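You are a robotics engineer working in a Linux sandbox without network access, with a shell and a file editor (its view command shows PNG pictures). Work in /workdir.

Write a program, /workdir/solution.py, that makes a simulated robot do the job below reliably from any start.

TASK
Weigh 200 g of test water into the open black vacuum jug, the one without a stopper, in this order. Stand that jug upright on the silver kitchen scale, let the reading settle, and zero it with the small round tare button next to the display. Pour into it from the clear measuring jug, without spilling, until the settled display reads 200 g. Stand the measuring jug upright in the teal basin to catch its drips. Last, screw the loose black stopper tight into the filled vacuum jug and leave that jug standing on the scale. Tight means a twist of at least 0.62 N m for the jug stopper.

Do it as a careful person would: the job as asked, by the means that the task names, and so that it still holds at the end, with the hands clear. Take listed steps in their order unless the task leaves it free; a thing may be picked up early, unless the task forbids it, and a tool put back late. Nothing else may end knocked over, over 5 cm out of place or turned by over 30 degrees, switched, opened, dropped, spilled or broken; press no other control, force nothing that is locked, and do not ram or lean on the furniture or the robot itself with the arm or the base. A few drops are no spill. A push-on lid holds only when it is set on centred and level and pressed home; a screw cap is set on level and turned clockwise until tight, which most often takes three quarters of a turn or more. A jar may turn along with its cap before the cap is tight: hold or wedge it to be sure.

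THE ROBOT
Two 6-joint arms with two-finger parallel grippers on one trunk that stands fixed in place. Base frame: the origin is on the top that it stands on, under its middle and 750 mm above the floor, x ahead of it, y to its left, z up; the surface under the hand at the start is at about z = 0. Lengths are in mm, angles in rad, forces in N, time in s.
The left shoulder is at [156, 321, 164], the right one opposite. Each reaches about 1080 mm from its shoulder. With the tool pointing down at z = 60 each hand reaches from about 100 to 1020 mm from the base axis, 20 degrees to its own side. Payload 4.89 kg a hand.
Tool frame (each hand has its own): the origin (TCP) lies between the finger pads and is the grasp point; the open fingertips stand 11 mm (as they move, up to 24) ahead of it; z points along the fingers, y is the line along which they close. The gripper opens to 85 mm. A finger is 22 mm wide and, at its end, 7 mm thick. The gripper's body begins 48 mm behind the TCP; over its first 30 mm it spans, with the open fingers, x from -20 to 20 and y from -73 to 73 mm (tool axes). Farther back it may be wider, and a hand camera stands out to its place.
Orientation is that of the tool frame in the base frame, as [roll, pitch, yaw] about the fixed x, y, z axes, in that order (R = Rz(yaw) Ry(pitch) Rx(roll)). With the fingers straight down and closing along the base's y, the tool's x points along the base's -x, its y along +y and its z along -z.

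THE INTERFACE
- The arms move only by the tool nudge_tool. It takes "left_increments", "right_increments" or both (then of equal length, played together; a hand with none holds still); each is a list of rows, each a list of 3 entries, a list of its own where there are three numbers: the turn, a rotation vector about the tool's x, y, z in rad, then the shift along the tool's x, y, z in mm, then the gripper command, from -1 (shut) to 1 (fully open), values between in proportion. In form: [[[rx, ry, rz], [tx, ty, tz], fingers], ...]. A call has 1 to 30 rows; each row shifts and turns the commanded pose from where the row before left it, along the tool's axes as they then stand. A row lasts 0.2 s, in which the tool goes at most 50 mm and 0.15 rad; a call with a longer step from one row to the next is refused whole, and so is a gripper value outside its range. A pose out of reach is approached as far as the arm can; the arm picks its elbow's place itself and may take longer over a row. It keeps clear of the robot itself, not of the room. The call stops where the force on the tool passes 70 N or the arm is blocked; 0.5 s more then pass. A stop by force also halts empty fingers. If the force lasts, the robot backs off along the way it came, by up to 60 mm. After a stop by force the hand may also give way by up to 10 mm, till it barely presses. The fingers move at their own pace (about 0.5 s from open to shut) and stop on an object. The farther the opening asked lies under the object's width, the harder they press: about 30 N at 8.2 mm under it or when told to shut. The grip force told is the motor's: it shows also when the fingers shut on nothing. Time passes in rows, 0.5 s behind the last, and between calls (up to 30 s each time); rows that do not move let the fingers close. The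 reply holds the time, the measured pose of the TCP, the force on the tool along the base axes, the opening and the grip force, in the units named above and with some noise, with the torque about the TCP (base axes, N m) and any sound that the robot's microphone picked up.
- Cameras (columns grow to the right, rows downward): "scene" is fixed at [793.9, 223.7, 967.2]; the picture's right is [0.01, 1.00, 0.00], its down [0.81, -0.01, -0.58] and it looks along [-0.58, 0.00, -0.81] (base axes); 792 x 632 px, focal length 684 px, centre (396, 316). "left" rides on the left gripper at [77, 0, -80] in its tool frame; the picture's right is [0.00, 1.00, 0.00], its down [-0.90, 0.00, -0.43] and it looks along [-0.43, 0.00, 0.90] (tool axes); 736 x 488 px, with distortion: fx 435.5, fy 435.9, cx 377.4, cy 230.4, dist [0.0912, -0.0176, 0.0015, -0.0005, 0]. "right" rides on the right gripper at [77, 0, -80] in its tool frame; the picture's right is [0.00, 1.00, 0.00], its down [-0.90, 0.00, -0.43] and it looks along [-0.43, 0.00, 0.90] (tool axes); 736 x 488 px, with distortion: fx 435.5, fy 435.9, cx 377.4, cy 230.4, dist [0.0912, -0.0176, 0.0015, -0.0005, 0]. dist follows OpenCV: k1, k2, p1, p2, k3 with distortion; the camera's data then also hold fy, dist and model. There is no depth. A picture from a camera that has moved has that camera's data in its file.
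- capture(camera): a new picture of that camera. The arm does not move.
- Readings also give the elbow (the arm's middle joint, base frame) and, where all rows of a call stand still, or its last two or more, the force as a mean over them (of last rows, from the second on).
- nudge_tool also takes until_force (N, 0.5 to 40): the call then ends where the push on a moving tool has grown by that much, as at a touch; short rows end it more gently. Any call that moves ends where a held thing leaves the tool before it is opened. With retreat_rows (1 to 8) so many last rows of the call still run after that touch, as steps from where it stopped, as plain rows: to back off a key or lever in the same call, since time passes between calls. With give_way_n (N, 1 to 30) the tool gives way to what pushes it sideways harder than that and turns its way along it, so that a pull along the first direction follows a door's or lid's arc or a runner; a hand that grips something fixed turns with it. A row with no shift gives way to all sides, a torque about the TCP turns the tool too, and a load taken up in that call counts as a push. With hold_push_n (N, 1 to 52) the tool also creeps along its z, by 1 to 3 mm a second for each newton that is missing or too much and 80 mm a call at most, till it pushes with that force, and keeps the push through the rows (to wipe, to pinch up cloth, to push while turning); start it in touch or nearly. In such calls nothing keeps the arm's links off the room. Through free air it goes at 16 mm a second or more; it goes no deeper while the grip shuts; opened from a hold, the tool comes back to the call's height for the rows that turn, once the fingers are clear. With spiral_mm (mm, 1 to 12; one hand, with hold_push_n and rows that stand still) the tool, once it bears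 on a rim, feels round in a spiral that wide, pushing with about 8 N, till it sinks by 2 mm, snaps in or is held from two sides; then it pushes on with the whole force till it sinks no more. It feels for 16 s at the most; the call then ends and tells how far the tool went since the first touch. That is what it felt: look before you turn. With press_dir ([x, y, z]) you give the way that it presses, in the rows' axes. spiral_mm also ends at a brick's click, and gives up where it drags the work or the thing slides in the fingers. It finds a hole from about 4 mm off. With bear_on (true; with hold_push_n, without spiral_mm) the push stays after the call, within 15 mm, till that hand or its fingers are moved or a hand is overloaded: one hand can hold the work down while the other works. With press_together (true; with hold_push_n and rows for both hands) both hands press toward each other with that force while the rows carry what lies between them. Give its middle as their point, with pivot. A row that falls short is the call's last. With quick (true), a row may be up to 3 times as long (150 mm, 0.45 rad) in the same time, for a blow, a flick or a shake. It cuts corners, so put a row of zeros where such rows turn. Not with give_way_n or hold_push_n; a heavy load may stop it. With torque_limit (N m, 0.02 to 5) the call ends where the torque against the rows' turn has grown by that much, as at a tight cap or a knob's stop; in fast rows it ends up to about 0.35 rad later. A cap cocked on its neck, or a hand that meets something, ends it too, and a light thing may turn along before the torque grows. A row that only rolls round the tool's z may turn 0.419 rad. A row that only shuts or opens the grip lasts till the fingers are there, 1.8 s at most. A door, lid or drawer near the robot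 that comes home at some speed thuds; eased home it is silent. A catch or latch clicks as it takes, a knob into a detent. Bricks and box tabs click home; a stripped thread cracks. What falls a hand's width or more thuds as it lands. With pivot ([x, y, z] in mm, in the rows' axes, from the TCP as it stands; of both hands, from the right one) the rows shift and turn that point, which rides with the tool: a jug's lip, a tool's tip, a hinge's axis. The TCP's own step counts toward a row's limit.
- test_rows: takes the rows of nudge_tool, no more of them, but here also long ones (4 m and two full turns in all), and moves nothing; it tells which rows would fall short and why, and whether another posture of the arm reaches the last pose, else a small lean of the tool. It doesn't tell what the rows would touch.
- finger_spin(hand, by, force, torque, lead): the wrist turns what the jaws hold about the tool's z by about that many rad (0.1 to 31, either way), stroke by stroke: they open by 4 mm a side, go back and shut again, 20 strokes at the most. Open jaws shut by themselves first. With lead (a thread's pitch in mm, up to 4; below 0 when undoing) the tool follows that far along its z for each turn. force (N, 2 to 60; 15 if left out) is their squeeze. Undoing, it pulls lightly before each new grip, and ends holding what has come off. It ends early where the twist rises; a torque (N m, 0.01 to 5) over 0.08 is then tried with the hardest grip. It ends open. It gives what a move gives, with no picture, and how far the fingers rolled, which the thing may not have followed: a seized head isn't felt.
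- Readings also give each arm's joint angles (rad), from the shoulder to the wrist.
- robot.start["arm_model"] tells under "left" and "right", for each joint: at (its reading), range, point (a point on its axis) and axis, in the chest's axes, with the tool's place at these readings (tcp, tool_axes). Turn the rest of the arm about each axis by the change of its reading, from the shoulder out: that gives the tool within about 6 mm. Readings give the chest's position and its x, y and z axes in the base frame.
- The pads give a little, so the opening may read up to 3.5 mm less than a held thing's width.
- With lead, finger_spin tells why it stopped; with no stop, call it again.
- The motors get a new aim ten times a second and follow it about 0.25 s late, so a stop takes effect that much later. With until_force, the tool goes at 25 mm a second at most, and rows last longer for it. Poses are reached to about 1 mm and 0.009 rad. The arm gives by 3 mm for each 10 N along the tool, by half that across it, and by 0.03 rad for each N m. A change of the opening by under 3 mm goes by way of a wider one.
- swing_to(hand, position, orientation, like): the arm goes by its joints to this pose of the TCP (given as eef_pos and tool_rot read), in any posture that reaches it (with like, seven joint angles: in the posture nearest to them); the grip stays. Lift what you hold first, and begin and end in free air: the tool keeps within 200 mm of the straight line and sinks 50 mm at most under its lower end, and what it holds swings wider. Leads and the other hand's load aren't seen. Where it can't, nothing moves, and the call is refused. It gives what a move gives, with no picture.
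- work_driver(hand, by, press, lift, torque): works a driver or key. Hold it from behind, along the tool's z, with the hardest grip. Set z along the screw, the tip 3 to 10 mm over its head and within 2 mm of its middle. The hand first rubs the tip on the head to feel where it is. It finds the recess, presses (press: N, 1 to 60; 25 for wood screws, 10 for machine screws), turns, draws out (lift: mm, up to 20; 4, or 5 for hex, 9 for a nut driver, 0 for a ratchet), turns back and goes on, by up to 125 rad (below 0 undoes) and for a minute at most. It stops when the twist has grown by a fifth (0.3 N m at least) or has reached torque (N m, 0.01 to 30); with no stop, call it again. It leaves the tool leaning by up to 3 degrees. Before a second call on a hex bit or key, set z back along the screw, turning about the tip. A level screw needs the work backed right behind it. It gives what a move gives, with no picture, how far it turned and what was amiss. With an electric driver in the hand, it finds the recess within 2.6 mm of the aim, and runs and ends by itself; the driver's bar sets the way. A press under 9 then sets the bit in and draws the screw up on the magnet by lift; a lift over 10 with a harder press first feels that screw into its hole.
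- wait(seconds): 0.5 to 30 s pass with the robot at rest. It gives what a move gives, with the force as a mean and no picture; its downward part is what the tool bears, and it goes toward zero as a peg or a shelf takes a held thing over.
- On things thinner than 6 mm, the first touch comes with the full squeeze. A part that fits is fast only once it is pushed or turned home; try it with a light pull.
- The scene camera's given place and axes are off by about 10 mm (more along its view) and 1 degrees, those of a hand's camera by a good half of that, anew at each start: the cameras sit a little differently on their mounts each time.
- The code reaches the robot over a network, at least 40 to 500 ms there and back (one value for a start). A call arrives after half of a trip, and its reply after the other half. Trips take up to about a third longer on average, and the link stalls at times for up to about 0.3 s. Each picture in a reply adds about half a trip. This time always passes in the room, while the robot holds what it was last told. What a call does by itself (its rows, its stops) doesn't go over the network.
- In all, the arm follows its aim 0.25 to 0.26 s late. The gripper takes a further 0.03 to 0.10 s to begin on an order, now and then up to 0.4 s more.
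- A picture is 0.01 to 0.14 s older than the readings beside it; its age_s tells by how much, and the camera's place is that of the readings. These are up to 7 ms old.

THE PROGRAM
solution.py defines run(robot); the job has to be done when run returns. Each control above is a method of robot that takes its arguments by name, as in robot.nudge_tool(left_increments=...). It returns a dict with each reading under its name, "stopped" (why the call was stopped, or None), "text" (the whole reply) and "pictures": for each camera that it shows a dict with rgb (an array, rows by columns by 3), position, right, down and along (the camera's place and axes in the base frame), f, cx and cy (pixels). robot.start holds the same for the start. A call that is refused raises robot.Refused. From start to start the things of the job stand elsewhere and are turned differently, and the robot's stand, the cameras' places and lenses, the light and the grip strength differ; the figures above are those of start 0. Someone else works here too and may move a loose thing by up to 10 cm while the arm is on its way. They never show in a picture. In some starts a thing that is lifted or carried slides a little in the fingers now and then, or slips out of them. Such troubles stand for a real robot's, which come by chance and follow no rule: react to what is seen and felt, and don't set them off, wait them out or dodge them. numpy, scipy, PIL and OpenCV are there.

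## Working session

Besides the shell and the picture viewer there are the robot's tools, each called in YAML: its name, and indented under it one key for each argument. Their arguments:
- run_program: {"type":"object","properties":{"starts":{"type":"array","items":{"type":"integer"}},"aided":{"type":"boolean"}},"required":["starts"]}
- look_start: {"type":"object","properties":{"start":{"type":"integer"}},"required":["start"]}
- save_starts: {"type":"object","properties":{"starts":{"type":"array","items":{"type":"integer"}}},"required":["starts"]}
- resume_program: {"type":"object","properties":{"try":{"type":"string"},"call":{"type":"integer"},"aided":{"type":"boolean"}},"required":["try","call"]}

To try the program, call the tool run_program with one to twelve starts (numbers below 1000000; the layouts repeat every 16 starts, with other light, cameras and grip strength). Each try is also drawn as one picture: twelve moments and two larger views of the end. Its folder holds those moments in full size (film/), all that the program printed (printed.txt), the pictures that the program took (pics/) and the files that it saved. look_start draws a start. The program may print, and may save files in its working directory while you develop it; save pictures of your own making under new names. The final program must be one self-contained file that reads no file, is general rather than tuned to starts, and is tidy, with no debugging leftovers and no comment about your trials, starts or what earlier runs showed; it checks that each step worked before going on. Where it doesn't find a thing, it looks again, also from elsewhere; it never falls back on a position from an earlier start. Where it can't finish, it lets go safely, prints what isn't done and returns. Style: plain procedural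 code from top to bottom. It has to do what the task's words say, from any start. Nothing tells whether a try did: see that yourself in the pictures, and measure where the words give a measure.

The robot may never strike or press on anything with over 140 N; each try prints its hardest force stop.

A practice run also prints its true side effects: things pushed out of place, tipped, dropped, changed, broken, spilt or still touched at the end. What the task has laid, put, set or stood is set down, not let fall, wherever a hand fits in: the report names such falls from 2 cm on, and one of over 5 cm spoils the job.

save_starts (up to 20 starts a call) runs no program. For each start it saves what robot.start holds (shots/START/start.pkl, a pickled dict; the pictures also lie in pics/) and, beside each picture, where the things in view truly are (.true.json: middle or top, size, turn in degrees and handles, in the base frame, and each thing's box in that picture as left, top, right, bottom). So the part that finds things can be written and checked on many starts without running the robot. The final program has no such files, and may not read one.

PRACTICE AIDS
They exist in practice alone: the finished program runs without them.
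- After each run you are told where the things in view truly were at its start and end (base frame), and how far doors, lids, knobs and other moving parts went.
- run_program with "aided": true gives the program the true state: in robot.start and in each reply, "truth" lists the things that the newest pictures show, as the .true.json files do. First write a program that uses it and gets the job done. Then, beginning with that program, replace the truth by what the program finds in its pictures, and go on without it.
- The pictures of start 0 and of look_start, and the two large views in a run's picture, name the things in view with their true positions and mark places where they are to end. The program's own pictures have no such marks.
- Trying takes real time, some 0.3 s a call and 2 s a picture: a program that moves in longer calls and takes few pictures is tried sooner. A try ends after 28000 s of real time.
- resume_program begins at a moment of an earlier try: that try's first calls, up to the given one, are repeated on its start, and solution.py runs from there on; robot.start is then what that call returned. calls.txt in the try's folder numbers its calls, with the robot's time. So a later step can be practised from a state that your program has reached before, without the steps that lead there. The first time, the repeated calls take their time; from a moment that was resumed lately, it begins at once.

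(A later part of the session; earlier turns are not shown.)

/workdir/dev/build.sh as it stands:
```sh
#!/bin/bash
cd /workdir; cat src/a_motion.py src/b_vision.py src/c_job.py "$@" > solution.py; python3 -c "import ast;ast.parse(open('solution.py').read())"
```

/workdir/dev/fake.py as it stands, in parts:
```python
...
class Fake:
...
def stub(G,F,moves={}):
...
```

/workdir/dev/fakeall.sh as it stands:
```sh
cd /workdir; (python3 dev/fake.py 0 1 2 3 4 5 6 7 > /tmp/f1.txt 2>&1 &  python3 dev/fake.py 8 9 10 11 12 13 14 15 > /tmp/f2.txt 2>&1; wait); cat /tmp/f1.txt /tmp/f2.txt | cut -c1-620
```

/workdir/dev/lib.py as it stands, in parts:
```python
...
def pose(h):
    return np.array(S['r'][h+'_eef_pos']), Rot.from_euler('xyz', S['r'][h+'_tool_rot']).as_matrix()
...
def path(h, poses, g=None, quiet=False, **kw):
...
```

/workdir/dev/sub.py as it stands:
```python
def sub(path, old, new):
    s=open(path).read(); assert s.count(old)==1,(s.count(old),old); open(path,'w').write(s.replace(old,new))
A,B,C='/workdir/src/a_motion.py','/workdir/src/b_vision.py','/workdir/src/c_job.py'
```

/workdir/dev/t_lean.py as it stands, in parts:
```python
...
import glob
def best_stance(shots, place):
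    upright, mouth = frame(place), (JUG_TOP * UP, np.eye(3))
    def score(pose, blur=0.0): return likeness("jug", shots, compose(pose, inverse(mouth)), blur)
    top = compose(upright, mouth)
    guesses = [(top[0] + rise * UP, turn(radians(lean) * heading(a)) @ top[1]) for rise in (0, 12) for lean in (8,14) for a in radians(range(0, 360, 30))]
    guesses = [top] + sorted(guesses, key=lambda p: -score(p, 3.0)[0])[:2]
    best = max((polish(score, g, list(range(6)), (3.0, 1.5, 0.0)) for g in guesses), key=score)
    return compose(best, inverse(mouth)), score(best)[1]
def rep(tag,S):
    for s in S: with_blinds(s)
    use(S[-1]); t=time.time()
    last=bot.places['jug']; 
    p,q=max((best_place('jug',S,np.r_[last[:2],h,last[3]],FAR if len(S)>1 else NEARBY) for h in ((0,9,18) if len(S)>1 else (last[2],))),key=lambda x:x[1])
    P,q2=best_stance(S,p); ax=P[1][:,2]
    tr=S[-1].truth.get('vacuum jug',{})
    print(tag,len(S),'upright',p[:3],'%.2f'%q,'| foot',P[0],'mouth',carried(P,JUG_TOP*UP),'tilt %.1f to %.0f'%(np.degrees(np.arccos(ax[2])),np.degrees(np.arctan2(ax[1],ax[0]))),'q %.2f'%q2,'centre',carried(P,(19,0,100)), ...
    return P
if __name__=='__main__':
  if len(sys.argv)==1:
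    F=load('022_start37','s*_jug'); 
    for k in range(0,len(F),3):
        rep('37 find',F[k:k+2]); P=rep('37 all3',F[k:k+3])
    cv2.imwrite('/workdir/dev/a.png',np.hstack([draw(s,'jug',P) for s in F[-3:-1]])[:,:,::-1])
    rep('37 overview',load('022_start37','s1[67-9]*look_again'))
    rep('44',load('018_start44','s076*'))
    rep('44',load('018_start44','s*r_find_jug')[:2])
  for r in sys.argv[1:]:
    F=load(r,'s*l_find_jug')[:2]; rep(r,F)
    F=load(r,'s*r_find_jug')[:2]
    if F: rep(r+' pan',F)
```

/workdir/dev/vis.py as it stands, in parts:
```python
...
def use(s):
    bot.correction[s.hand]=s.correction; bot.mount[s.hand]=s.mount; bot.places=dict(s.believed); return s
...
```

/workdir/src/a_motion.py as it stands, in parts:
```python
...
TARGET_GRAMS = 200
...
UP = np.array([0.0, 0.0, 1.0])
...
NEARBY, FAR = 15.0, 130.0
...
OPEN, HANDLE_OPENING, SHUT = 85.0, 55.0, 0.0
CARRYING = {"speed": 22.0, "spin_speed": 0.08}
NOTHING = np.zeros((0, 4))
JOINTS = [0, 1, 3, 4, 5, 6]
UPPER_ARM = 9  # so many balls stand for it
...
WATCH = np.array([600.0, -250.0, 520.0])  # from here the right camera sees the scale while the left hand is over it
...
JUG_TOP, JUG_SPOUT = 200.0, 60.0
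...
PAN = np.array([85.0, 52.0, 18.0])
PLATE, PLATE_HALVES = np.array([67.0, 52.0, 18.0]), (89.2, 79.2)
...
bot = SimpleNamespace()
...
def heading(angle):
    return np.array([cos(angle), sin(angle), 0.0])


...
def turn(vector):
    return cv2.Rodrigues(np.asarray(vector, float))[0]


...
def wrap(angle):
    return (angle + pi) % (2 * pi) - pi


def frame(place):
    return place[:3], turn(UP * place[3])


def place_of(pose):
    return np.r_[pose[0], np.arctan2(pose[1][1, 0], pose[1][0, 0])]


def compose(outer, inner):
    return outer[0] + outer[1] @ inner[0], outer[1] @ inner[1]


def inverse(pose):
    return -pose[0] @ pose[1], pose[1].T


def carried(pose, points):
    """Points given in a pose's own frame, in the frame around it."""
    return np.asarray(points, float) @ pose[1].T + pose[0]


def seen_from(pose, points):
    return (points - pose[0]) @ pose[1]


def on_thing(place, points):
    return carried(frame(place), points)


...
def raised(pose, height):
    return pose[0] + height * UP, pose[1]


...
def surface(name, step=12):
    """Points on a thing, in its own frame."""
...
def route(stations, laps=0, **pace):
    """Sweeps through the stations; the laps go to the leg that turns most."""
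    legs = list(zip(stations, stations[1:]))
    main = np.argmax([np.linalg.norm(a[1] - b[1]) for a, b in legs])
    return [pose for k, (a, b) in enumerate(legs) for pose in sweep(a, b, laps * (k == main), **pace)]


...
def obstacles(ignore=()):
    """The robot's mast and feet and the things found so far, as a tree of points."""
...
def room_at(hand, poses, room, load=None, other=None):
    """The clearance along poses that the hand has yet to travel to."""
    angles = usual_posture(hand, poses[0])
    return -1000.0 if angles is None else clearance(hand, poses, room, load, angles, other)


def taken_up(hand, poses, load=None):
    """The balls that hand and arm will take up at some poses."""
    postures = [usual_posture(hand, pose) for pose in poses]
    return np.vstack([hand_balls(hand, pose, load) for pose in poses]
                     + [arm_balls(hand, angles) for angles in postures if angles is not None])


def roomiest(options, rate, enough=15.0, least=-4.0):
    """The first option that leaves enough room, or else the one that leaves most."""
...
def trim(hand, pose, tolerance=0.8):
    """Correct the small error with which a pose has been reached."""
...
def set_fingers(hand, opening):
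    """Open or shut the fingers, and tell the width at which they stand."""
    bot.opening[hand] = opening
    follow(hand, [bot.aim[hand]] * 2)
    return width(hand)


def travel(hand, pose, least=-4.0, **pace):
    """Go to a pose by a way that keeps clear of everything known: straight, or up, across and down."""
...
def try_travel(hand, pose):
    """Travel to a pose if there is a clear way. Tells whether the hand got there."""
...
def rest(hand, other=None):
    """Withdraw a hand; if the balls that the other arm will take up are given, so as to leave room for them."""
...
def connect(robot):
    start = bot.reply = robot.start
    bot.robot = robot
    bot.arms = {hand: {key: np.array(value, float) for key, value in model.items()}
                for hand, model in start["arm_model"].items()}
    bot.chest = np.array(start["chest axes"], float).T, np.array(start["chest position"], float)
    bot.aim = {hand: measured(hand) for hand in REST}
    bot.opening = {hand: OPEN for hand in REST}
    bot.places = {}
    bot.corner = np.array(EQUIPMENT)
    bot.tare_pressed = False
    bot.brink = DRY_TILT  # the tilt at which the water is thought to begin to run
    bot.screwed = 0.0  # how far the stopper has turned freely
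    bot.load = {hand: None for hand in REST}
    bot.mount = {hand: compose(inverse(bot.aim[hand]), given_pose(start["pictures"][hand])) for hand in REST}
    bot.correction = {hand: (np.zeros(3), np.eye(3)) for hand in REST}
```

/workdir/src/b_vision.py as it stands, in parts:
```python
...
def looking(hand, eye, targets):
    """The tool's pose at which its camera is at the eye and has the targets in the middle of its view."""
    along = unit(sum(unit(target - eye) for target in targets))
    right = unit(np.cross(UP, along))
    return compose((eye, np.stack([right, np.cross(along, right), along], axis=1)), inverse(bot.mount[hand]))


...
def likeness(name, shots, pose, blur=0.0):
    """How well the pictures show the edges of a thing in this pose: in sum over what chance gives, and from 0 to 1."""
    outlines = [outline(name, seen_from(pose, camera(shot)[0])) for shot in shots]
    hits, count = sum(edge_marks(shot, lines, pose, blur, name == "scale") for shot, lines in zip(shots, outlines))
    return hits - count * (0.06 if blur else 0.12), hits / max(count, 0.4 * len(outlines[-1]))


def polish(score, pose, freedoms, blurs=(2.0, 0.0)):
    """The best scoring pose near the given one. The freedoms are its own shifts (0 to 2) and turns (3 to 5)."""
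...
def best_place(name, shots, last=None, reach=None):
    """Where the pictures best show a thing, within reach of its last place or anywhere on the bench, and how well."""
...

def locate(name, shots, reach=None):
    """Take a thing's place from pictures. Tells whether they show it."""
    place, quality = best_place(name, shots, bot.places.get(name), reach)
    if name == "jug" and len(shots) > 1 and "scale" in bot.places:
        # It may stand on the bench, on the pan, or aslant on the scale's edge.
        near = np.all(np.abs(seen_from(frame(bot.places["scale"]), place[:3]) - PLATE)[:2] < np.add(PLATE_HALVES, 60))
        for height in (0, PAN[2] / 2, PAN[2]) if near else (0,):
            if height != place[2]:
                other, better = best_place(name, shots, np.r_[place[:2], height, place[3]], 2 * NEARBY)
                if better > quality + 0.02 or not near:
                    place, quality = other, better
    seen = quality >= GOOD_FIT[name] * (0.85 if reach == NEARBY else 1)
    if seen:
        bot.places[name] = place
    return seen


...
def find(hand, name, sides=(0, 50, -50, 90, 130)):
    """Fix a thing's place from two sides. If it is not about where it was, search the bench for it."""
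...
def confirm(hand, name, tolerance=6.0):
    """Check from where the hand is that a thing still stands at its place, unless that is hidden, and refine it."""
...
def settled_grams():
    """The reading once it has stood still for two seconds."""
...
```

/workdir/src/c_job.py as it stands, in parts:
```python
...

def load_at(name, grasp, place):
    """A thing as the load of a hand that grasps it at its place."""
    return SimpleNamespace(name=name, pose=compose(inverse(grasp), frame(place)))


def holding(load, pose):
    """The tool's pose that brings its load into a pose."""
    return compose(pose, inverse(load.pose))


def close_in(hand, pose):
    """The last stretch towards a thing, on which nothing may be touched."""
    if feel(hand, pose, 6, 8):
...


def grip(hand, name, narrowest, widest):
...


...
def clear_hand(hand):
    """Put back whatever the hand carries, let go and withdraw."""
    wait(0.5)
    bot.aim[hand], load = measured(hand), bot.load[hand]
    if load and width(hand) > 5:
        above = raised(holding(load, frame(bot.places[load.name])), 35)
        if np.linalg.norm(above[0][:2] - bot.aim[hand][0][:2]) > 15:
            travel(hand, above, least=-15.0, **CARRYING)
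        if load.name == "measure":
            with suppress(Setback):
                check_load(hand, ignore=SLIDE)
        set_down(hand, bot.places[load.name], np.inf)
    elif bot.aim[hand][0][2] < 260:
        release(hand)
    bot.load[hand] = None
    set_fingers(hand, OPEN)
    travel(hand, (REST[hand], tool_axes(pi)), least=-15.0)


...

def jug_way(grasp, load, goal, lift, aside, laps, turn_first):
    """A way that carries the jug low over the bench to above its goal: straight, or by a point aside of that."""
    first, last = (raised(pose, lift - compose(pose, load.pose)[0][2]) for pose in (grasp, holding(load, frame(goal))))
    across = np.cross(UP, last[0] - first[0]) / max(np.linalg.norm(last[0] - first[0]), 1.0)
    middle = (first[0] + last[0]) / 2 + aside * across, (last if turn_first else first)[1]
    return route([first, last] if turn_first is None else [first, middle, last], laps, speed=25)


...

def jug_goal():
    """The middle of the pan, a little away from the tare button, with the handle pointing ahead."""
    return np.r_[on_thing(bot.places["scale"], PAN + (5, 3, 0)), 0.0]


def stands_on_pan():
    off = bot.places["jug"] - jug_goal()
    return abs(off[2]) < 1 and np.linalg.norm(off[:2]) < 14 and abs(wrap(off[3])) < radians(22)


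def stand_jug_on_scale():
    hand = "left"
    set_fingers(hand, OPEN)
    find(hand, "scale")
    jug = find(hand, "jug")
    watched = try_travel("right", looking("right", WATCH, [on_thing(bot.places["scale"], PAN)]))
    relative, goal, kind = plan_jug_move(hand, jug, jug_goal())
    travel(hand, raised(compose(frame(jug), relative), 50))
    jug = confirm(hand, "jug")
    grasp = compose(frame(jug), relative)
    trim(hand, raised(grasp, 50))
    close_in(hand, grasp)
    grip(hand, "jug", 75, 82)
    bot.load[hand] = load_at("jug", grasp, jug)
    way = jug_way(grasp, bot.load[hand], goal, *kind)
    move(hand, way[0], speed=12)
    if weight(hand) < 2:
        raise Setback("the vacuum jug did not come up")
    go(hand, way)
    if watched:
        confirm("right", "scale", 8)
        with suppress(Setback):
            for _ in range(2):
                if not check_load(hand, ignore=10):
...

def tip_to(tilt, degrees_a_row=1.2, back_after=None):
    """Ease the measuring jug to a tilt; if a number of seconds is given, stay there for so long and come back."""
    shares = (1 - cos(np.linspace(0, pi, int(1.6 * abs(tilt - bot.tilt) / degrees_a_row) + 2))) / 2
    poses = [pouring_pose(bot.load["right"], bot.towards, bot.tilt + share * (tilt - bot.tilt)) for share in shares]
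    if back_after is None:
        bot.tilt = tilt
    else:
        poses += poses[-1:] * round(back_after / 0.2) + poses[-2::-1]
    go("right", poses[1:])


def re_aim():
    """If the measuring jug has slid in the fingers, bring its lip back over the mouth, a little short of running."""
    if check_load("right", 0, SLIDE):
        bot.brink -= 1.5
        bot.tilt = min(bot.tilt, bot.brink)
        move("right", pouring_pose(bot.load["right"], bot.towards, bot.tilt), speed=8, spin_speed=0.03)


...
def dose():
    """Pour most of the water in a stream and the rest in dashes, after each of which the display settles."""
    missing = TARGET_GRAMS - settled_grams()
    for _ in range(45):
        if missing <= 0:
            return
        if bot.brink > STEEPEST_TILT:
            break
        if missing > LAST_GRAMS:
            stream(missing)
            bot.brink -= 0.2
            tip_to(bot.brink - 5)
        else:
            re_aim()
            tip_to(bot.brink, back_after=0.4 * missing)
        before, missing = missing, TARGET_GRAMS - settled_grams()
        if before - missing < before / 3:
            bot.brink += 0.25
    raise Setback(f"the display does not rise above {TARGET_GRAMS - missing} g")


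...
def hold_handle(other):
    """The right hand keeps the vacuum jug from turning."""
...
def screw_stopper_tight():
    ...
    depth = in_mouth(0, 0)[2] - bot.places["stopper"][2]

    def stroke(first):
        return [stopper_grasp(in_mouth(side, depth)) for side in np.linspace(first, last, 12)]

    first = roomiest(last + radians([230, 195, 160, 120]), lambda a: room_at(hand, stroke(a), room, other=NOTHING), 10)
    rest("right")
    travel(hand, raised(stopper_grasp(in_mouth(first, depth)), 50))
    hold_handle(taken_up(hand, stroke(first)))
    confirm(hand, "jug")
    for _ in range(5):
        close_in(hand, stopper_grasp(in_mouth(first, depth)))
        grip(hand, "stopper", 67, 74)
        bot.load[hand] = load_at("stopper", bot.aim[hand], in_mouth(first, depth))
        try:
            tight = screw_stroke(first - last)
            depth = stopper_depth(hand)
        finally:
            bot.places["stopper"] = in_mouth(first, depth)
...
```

```bash
cd /workdir; cat > /tmp/e7.py <<'E'
exec(open('/workdir/dev/sub.py').read())
# ---- aslant jug
sub(A,'''    bot.tare_pressed = False
''','''    bot.aslant = None  # the vacuum jug's pose, if it leans
    bot.tare_pressed = False
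''')
sub(A,'''def compose(outer, inner):''','''def tilt_of(pose):
    """How far a thing leans, in degrees."""
    return np.degrees(np.arccos(min(pose[1][2, 2], 1.0)))


def compose(outer, inner):''')
sub(B,'''def locate(name, shots, reach=None):
    """Take a thing's place from pictures. Tells whether they show it."""
    place, quality = best_place(name, shots, bot.places.get(name), reach)
    if name == "jug" and len(shots) > 1 and "scale" in bot.places:
        # It may stand on the bench, on the pan, or aslant on the scale's edge.
        near = np.all(np.abs(seen_from(frame(bot.places["scale"]), place[:3]) - PLATE)[:2] < np.add(PLATE_HALVES, 60))
        for height in (0, PAN[2] / 2, PAN[2]) if near else (0,):
            if height != place[2]:
                other, better = best_place(name, shots, np.r_[place[:2], height, place[3]], 2 * NEARBY)
                if better > quality + 0.02 or not near:
                    place, quality = other, better
''','''def best_stance(shots, place):
    """The pose, upright or not, that best fits the vacuum jug with its mouth about over the place, and how well."""
    mouth = JUG_TOP * UP, np.eye(3)

    def score(pose, blur=0.0):
        return likeness("jug", shots, compose(pose, inverse(mouth)), blur)

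    position, rotation = compose(frame(place), mouth)
    guesses = [(position + rise * UP, turn(lean * heading(towards)) @ rotation)
               for rise in (0, 12) for lean in radians([8, 14]) for towards in radians(range(0, 360, 30))]
    guesses = sorted(guesses, key=lambda pose: -score(pose, 3.0)[0])[:2]
    best = max((polish(score, guess, list(range(6)), (3.0, 1.5, 0.0)) for guess in guesses), key=score)
    return compose(best, inverse(mouth)), score(best)[1]


def jug_footing(shots, place, quality):
    """Tell whether the vacuum jug stands on the bench, on the pan or aslant on the scale's edge, and place it so."""
    near = np.all(np.abs(seen_from(frame(bot.places["scale"]), place[:3]) - PLATE)[:2] < np.add(PLATE_HALVES, 100))
    if near or place[2]:
        other, better = best_place("jug", shots, np.r_[place[:2], 0 if place[2] else PAN[2], place[3]], 2 * NEARBY)
        if better > quality + 0.02 or not near:
            place, quality = other, better
    stance, better = best_stance(shots, place) if near else (frame(place), quality)
    bot.aslant = stance if better > quality + 0.05 and tilt_of(stance) > 4 else None
    return place, better if bot.aslant else quality


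def locate(name, shots, reach=None):
    """Take a thing's place from pictures. Tells whether they show it."""
    place, quality = best_place(name, shots, bot.places.get(name), reach)
    if name == "jug" and len(shots) > 1 and "scale" in bot.places:
        place, quality = jug_footing(shots, place, quality)
''')
sub(C,'''def load_at(name, grasp, place):
    """A thing as the load of a hand that grasps it at its place."""
    return SimpleNamespace(name=name, pose=compose(inverse(grasp), frame(place)))
''','''def load_at(name, grasp, place=ORIGIN):
    """A thing as the load of a hand that grasps it at its place."""
    return SimpleNamespace(name=name, pose=compose(inverse(grasp), frame(place)))
''')
sub(A,'''NOTHING = np.zeros((0, 4))
''','''ORIGIN, NOTHING = np.zeros(4), np.zeros((0, 4))
''')
s=open(C).read(); i=s.index('def jug_way('); j=s.index('def jug_goal(')
s=s[:i]+'''def jug_way(load, stance, goal, lift, aside, laps, turn_first):
    """A way that carries the jug upright and low over the bench to above its goal: straight, or by a point aside."""
    first, last = (holding(load, frame(np.r_[place[:2], lift, place[3]])) for place in (place_of(stance), goal))
    across = np.cross(UP, last[0] - first[0]) / max(np.linalg.norm(last[0] - first[0]), 1.0)
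    middle = (first[0] + last[0]) / 2 + aside * across, (last if turn_first else first)[1]
    return route([first, last] if turn_first is None else [first, middle, last], laps, speed=25)


def plan_jug_move(hand, stance, goal):
    """The grip on the jug, the goal for it and the kind of way there that leave most room."""
    room, carry_room, points = obstacles(["jug"]), obstacles(["jug", "scale"]), surface("jug")
    body = cKDTree(carried(stance, points[points[:, 2] < 180]))

    def room_for(relative, pose):
        reach = [compose(pose, raised(relative, height)) for height in (50, 25, 0)]
        return min(room_at(hand, reach, room), room_at(hand, reach, body) + 8 if pose is stance else np.inf)

    def rate(plan):
        relative, end, kind, fixed = plan
        load = load_at("jug", relative)
        return min(fixed, room_at(hand, jug_way(load, stance, end, *kind), carry_room, load))

    goals = [goal + (0, 0, 0, angle) for angle in radians([0, -12, 12])]
    ends = [(relative, end, min(room_for(relative, stance), room_for(relative, frame(end))))
            for relative in jug_grips() for end in goals]
    ends = sorted(ends, key=lambda entry: -min(entry[2], 15))[:12]
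    kinds = [(lift, aside, laps, turn_first) for lift in (PAN[2] + 22, 75) for laps in (0, 1)
             for aside, turn_first in [(0, None), *product((0, 60, -60, 110, -110), (False, True))]]
    return roomiest(((relative, end, kind, fixed) for kind in kinds for relative, end, fixed in ends), rate,
                    min(7.0, ends[0][2]))[:3]


'''+s[j:]
open(C,'w').write(s)
sub(C,'''    return abs(off[2]) < 1 and np.linalg.norm(off[:2]) < 14 and abs(wrap(off[3])) < radians(22)
''','''    return not bot.aslant and abs(off[2]) < 1 and np.linalg.norm(off[:2]) < 14 and abs(wrap(off[3])) < radians(22)
''')
sub(C,'''    jug = find(hand, "jug")
    watched = try_travel("right", looking("right", WATCH, [on_thing(bot.places["scale"], PAN)]))
    relative, goal, kind = plan_jug_move(hand, jug, jug_goal())
    travel(hand, raised(compose(frame(jug), relative), 50))
    jug = confirm(hand, "jug")
    grasp = compose(frame(jug), relative)
    trim(hand, raised(grasp, 50))
    close_in(hand, grasp)
    grip(hand, "jug", 75, 82)
    bot.load[hand] = load_at("jug", grasp, jug)
    way = jug_way(grasp, bot.load[hand], goal, *kind)
''','''    find(hand, "jug")
    stance = bot.aslant or frame(bot.places["jug"])
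    watched = try_travel("right", looking("right", WATCH, [on_thing(bot.places["scale"], PAN)]))
    relative, goal, kind = plan_jug_move(hand, stance, jug_goal())
    travel(hand, compose(stance, raised(relative, 50)))
    stance = bot.aslant or frame(confirm(hand, "jug"))
    trim(hand, compose(stance, raised(relative, 50)))
    close_in(hand, compose(stance, relative))
    grip(hand, "jug", 75, 82)
    bot.load[hand], bot.aslant = load_at("jug", relative), None
    way = jug_way(bot.load[hand], stance, goal, *kind)
''')
# ---- dosing
sub(C,'''def tip_to(tilt, degrees_a_row=1.2, back_after=None):
    """Ease the measuring jug to a tilt; if a number of seconds is given, stay there for so long and come back."""''',
'''def tip_to(tilt, degrees_a_row=1.2, back_after=None):
    """Ease the measuring jug to a tilt; if a number of rows is given, stay there for so long and come back."""''')
sub(C,'poses[-1:] * round(back_after / 0.2)','poses[-1:] * back_after')
sub(C,'''        bot.brink -= 1.5
''','''        # If it has sagged bit by bit, the brink has already been raised to make up for that.
        sag = bot.tilt - tilt_of(compose(bot.aim["right"], bot.load["right"].pose))
        bot.brink -= np.clip(sag, 1, 3)
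''')
sub(C,'''    missing = TARGET_GRAMS - settled_grams()
    for _ in range(45):''','''    missing, dry_dashes = TARGET_GRAMS - settled_grams(), 0
    for _ in range(60):''')
sub(C,'back_after=0.4 * missing)','back_after=missing + 1)')
sub(C,'''        if before - missing < before / 3:
            bot.brink += 0.25
''','''        dry_dashes = 0 if missing < before else dry_dashes + 1
        if before - missing < before / 3:
            bot.brink += min(0.2 + 0.05 * dry_dashes, 0.7)
''')
# ---- stopper
sub(C,'''    set_fingers(hand, OPEN)
    rest("left", taken_up(hand, [stopper''','''    set_fingers(hand, OPEN)
    rest(hand)
    rest("left", taken_up(hand, [stopper''')
sub(C,'''    hold_handle(taken_up(hand, stroke(first)))
    confirm(hand, "jug")
''','''    hold_handle(taken_up(hand, stroke(first)))
    confirm(hand, "stopper", 10)
''')
E
python /tmp/e7.py && dev/build.sh && python dev/unused.py; awk 'length>120{print FILENAME":"FNR": "length": "$0}' src/*.py; cat dev/fake.py | head -90; cat dev/t_own.py
```

```text
unused globals ['run']
bot attrs ['Refused', 'aim', 'arms', 'aslant', 'brink', 'chest', 'corner', 'correction', 'load', 'mount', 'opening', 'places', 'reply', 'robot', 'screwed', 'start', 'tare_pressed', 'tilt', 'towards']
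# offline kinematic stand-in: perfect motion and perception, no physics; checks planning on all layouts
import sys, pickle, json, os, time, io, numpy as np
from scipy.spatial.transform import Rotation as Rot
def load(s):
    os.makedirs(f'/tmp/fake_start{s}',exist_ok=True); os.chdir(f'/tmp/fake_start{s}')
    G={}; out=sys.stdout
    src=''.join(open('/workdir/'+f).read() for f in('src/a_motion.py','src/b_vision.py','src/c_job.py','dev/hook_log.py'))
    exec(compile(src,'sol','exec'),G); G['TRIMLOG']=False
    return G,out
class Fake:
    Refused=RuntimeError
    def __init__(s,G,k):
        s.G=G; d=pickle.load(open(f'/workdir/shots/{k}/start.pkl','rb')); s.start=d; s.r=dict(d); s.r['pictures']={}; s.r['stopped']=None
        T={}
        for c in ['scene','left','right']:
            for t in json.load(open(f'/workdir/shots/{k}/pics/000_{c}.true.json'))['things']: T[t['name']]=t
        b=np.array(T['kitchen scale tare button']['centre'])+[67,52,0]
        T['jug stopper']=dict(name='jug stopper',centre=b+[10,-160,0],foot_top_z=[0,33])
        T['jug base']=dict(name='jug base',centre=b+[0,-300,0])
        s.T=T; d['truth']=list(T.values()); s.pose={h:(np.array(d[h+'_eef_pos']),Rot.from_euler('xyz',d[h+'_tool_rot']).as_matrix()) for h in('left','right')}
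        s.turned=0; s.g=0; s.tight={}
    def rep(s,t=0,stop=None):
        s.r['time']+=t+.25
        for h,(p,R) in s.pose.items():
            s.r[h+'_eef_pos']=p.tolist(); s.r[h+'_tool_rot']=Rot.from_matrix(R).as_euler('xyz').tolist(); s.r[h+'_mean force']=[0,0,-5]
        s.r["truth"]=[]; return dict(s.r,stopped=stop,text="")
    def nudge_tool(s,**kw):
        G=s.G; bot=G['bot']; n=0; st=[]; f=sys._getframe(1)
        while f: st.append(f.f_code.co_name); f=f.f_back
        for h in s.pose:
            for rv,t,g in kw.get(h+'_increments',[]):
                assert np.linalg.norm(t)<=50 and np.linalg.norm(rv)<=0.15,(rv,t); n+=1
                p,R=s.pose[h]; p=p+R@t; R=R@Rot.from_rotvec(rv).as_matrix(); w=42.5*(g+1)
                if w==0: w=s.r[h+'_width'] if 'set_fingers' not in st else 0 if 'zero_scale' in st else 78 if 'stand_jug_on_scale' in st else 71 if 'take_stopper' in st or h=='left' else 21.6
                s.r[h+'_width']=w; L=bot.load[h]
                if 'until_force' in kw and L:
                    floor={'jug':18,'measure':4,'stopper':207}[L.name] if 'clear_hands' not in st else 0
                    if G['compose']((p,R),L.pose)[0][2]<floor-.5: return s.rep(n*.2+.5,'as much as was asked')
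                if 'torque_limit' in kw:
                    s.turned+=rv[2]; p=p-[0,0,rv[2]*.64]
                    if s.turned>6.5: return s.rep(n*.2+.5,'torque grew as much as was asked')
                s.pose[h]=(p,R)
                q=G['posture'](h,(p,R),s.r[h+'_joint angles'],False)
                if q is None or G['posture'](h,(p,R),q) is None: print('UNREACH',h,p,q,st[3:7])
                if q is not None: s.r[h+'_joint angles']=q.tolist(); s.audit(h,q,st)
        return s.rep(n*.2+.5)
    def swing_to(s,hand,position,orientation,like):
        s.pose[hand]=(np.array(position),Rot.from_euler('xyz',orientation).as_matrix()); s.r[hand+'_joint angles']=like; s.audit(hand,np.array(like),['survey']); print('SWING',np.round(position)); return s.rep(2)
    def audit(s,h,q,st):
        G=s.G; bot=G['bot']; B=G['arm_balls'](h,q); L=[l.name for l in bot.load.values() if l]
        step=[x for x in st if x in [f.__name__ for _,f in G['STEPS']]+['clear_hands']][0]
        for n in ('jug','stack','measure'):
            if n in L: continue
            P=G['on_thing'](bot.places.get(n,G['true_place'](n)),G['surface'](n,20))
            d=(np.linalg.norm(B[:,None,:3]-P[None],axis=2).min(1)-B[:,3]); k=(step,h[0],n)
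            if d.min()<12 and d.min()<s.tight.get(k,(99,))[0]: s.tight[k]=(round(d.min()),int(d.argmin()))
        d=np.hypot(B[:,0],B[:,1])-B[:,3]-14; k=(step,h[0],'mast')
        if d.min()<12 and d.min()<s.tight.get(k,(99,))[0]: s.tight[k]=(round(d.min()),int(d.argmin()))
    def test_rows(s,**kw):
        assert all(len(v)<=30 for v in kw.values()); return dict(text='ok')
    def wait(s,seconds): return s.rep(seconds)
def stub(G,F,moves={}):
    bot=G['bot']
    def locate(name,shots,reach=None):
        if name not in bot.places: bot.places[name]=G['true_place'](name)+moves.get(name,0)
        if reach==G['FAR'] and len(shots)<2 and 'find' in G['who'](1): print('ONE VIEW',name)
        return True
    def grams():
        if not bot.tare_pressed: return 500
        F.g=max(F.g,int((bot.brink-55)*19)); return F.g
    from types import SimpleNamespace as NS
    G.update(locate=locate,look=lambda h,s=.7:(s and G['wait'](s),NS(hand=h))[1],calibrate=lambda h,s:None,check_load=lambda h,s=0,ignore=0:0,edge_marks=lambda s,l,*a:(0,999),grams_shown=grams)
if __name__=='__main__':
    for k in map(int,sys.argv[1:]):
        G,out=load(k); t=time.time(); F=Fake(G,k); stub(G,F)
        G['run'](F); sys.stdout=out
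        import re
        L=[re.sub(r'^\d+ \d+s +','',l.strip()) if ' end' not in l else l.strip() for l in open('log.txt') if not re.search(r's (shut|touch|weight|turn)',l)]
        print('==',k,'%.0fs'%(time.time()-t),' | '.join(L).replace('room ','').replace('travel<try_travel','tt'),'TIGHT',F.tight,flush=True)
import sys; sys.path.insert(0,'/workdir/dev')
import fake, numpy as np, builtins
old=sys.argv[1]=='old'
if old:
    real=builtins.open
    def op(f,*a,**k):
        if isinstance(f,str) and f.startswith('/workdir/src/'): f=f.replace('/src/','/dev/src_old_4/')
        return real(f,*a,**k)
    builtins.open=op
for k in map(int,sys.argv[2:]):
    G,out=fake.load(k); F=fake.Fake(G,k); fake.stub(G,F); G['STEPS'][2:]=[]; bot=G['bot']; M=[]
    def audit(h,q,st):
        if bot.load[h]:
            B=G['arm_balls'](h,q)[:12]; P=G['carried'](G['compose'](F.pose[h],bot.load[h].pose),G['surface']('jug',10))
            d=np.linalg.norm(B[:,None,:3]-P[None],axis=2).min(1)-B[:,3]; M.append((round(d.min()),int(d.argmin()),np.round(F.pose[h][0]).tolist()))
    F.audit=audit
    op_=G['plan_jug_move']; R=[]
    def pj(*a):
        R.append(op_(*a)); return R[-1]
    G['plan_jug_move']=pj
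    G['run'](F); sys.stdout=out; print(k,min(M),'first',M[0][0],'last',M[-1][0],R[0][2],'lean %.0f'%np.degrees(np.arccos(-R[0][0][1][2,2])),'end %.0f'%np.degrees(R[0][1][3]),flush=True)
```

```bash
cd /workdir; bash dev/fakeall.sh | cut -c1-330; python dev/t_own.py new 0 4 5 11 12 15; dev/build.sh dev/hook_log.py
```

```text
== 0 7s zero_scale 41 21 | The display reads 203 g. | The job is done. | 260 456s end TIGHT {}
== 1 8s tt<find 12 -59 | tt<find 12 -92 | zero_scale 57 18 | The display reads 203 g. | rest<insert_stopper 5 23 | The job is done. | 265 457s end TIGHT {('stand_jug_on_scale', 'l', 'jug'): (9, 0)}
== 2 6s zero_scale 60 14 | The display reads 203 g. | The job is done. | 276 481s end TIGHT {('zero_scale', 'l', 'jug'): (10, 20), ('pour', 'r', 'stack'): (10, 0)}
== 3 7s tt<stand_jug_on_scale 8 12 | travel<rest<stand_jug_on_scale 8 11 | zero_scale 60 7 | The display reads 203 g. | The job is done. | 287 505s end TIGHT {('survey', 'l', 'jug'): (12, 0), ('stand_jug_on_scale', 'r', 'stack'): (6, 0), ('zero_scale', 'l', 'jug'): (7, 20), ('pour', 'r', 'stack'): (9, 0)}
== 4 5s zero_scale 41 16 | The display reads 203 g. | rest<insert_stopper 5 21 | The job is done. | 262 466s end TIGHT {('survey', 'l', 'jug'): (6, 0), ('zero_scale', 'l', 'jug'): (11, 20)}
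== 5 5s tt<find 12 -38 | tt<find 12 -76 | zero_scale 59 18 | The display reads 203 g. | The job is done. | 264 481s end TIGHT {('stand_jug_on_scale', 'l', 'jug'): (9, 0)}
== 6 5s zero_scale 60 14 | The display reads 203 g. | The job is done. | 262 467s end TIGHT {}
== 7 6s plan_jug_move<stand_jug_on_scale 61 20 | zero_scale 60 14 | The display reads 203 g. | The job is done. | 276 484s end TIGHT {('zero_scale', 'l', 'jug'): (11, 20)}
== 8 8s SWING [ 63. 796. 569.] | SWING [-83. 545. 662.] | SWING [ -9. 270. 683.] | SWING [243. 126. 633.] | SWING [540. 200. 520.] | zero_scale 60 10 | The display reads 203 g. | The job is done. | 292 502s end TIGHT {('zero_scale', 'l', 'jug'): (4, 20)}
== 9 6s zero_scale 41 21 | The display reads 203 g. | The job is done. | 262 465s end TIGHT {}
== 10 6s zero_scale 44 18 | The display reads 203 g. | The job is done. | 257 453s end TIGHT {}
== 11 9s tt<find 12 -13 | tt<find 12 -81 | travel<rest<stand_jug_on_scale 8 15 | zero_scale 60 7 | The display reads 203 g. | The job is done. | 285 504s end TIGHT {('stand_jug_on_scale', 'r', 'stack'): (7, 0), ('zero_scale', 'l', 'jug'): (7, 20), ('pour', 'r', 'stack'): (9, 0)}
== 12 6s zero_scale 57 18 | The display reads 203 g. | rest<insert_stopper 5 28 | tt<find 14 14 | The job is done. | 266 472s end TIGHT {}
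== 13 6s tt<find 12 13 | zero_scale 60 12 | travel<pour 14 15 | The display reads 203 g. | The job is done. | 296 512s end TIGHT {('survey', 'r', 'stack'): (11, 0), ('zero_scale', 'l', 'jug'): (4, 20), ('pour', 'r', 'stack'): (8, 0)}
== 14 5s tt<find 12 1 | zero_scale 60 12 | rest<zero_scale 5 12 | travel<zero_scale 14 12 | travel<face_display<zero_scale 14 14 | The display reads 203 g. | The job is done. | 277 491s end TIGHT {('zero_scale', 'l', 'jug'): (4, 20), ('pour', 'r', 'stack'): (9, 0)}
== 15 5s zero_scale 60 14 | The display reads 203 g. | rest<insert_stopper 5 17 | tt<find 14 5 | tt<find 14 9 | travel<take_stopper<insert_stopper 14 13 | The job is done. | 269 472s end TIGHT {('insert_stopper', 'r', 'mast'): (10, 24)}
0 (81, 0, [311.0, 342.0, 240.0]) first 93 last 142 (np.float64(40.0), 0, 0, None) lean 0 end 0
4 (39, 0, [263.0, 317.0, 240.0]) first 92 last 83 (np.float64(40.0), 0, 0, None) lean 0 end 0
5 (12, 0, [262.0, 337.0, 230.0]) first 14 last 226 (np.float64(40.0), 0, 0, None) lean 12 end 0
11 (36, 0, [228.0, 321.0, 237.0]) first 42 last 212 (np.float64(40.0), 0, 0, None) lean 12 end 0
12 (18, 0, [247.0, 323.0, 240.0]) first 126 last 73 (np.float64(40.0), 0, 0, None) lean 0 end 0
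15 (28, 0, [234.0, 327.0, 240.0]) first 142 last 81 (np.float64(40.0), 0, 0, None) lean 12 end 0
```

```bash
cd /workdir; cat > /tmp/t.py <<'E'
exec(open('/workdir/dev/vis.py').read())
for r,pat,sl in [('022_start37','s*find_jug',slice(2,4)),('022_start37','s*find_jug',slice(0,2)),('022_start42','s*r_find_jug',slice(0,2)),('020_start45','s*l_find_jug',slice(0,2))]:
    S=load(r,pat)[sl]; use(S[-1]); bot.aslant=None; t=time.time()
    print(r,locate('jug',S,FAR),bot.places['jug'],bot.aslant and tilt_of(bot.aslant),time.time()-t)
S=load('022_start37','s*look_again')[:8]; use(S[-1]); t=time.time()
print(locate('jug',S,FAR),bot.aslant,locate('jug',S),bot.places['jug'],bot.aslant and tilt_of(bot.aslant),time.time()-t)
E
python /tmp/t.py; cat > /tmp/t2.py <<'E'
import sys; sys.path.insert(0,'/workdir/dev')
import fake, numpy as np
for k in (5,0,3,12,14,7):
  for side in ('y','x'):
    G,out=fake.load(k); F=fake.Fake(G,k); fake.stub(G,F); G['STEPS'][2:]=[]; bot=G['bot']; old=G['find']
    def find(hand,name,*a):
        if name=='jug':
            d=np.array([0,1,0.]) if side=='y' else np.array([.7,.7,0]); c=G['on_thing'](bot.places['scale'],G['PLATE'])*(1,1,0)+(d*92 if side=='y' else np.array([93,83,0]))
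            R=G['turn'](np.cross([0,0,1],d)*.245)@G['turn']([0,0,-.7]); bot.aslant=(c+[0,0,15],R)
            bot.places['jug']=np.r_[G['carried'](bot.aslant,[0,0,200])[:2],0,-.7]
        return old(hand,name,*a)
    G['find']=find
    G['run'](F); sys.stdout=out; print(k,side,[l.strip()[:90] for l in open('log.txt') if 'shut' not in l and 'weight' not in l and 'touch' not in l][-6:],F.tight,flush=True)
E
python /tmp/t2.py
```

```text
022_start37 True [261.99 207.47   0.    -0.69] 14.238530515964985 2.241057872772217
022_start37 True [261.37 337.69   0.    -2.48] None 0.8971774578094482
022_start42 True [259.99 136.76  18.     0.02] None 2.156536817550659
020_start45 True [251.83 221.91   0.    -3.01] None 0.7155449390411377
False None True [260.8  207.13   0.    -0.72] 14.473959757481621 11.902629613876343
5 y ['The job is done.', '71 125s end'] {}
5 x ['47 86s    room plan_jug_move<stand_jug_on_scale 265 19', 'The job is done.', '71 126s end'] {}
0 y ['The job is done.', '71 127s end'] {('stand_jug_on_scale', 'l', 'jug'): (8, 0)}
0 x ['47 88s    room plan_jug_move<stand_jug_on_scale 265 19', 'The job is done.', '71 128s end'] {}
3 y ['52 84s    room travel<try_travel<stand_jug_on_scale 8 12', '75 121s    room travel<rest<stand_jug_on_scale 8 11', 'The job is done.', '82 137s end'] {('survey', 'l', 'jug'): (12, 0), ('stand_jug_on_scale', 'r', 'stack'): (6, 0)}
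3 x ['52 84s    room travel<try_travel<stand_jug_on_scale 8 12', '54 94s    room plan_jug_move<stand_jug_on_scale 265 19', '75 122s    room travel<rest<stand_jug_on_scale 8 11', 'The job is done.', '82 138s end'] {('survey', 'l', 'jug'): (12, 0), ('stand_jug_on_scale', 'r', 'stack'): (6, 0)}
12 y ['~~~~~~~^^^^^^^^', 'File "/workdir/dev/fake.py", line 51, in audit', "step=[x for x in st if x in [f.__name__ for _,f in G['STEPS']]+['clear_hands']][0]", '~~~~~~~~~~~~~~~~~~~~~~~~~~~~~~~~~~~~~~~~~~~~~~~~~~~~~~~~~~~~~~~~~~~~~~~~~~^^^', 'IndexError: list index out of range', '60 98s end'] {('stand_jug_on_scale', 'l', 'jug'): (7, 0), ('clear_hands', 'l', 'jug'): (5, 0)}
12 x ['48 94s    room plan_jug_move<stand_jug_on_scale 265 19', 'The job is done.', '72 134s end'] {}
14 y ['36 67s    room travel<try_travel<find 12 1', 'The job is done.', '73 127s end'] {}
14 x ['36 67s    room travel<try_travel<find 12 1', '48 87s    room plan_jug_move<stand_jug_on_scale 265 19', 'The job is done.', '73 129s end'] {}
7 y ['The job is done.', '73 128s end'] {}
7 x ['48 88s    room plan_jug_move<stand_jug_on_scale 265 19', 'The job is done.', '73 130s end'] {}
```

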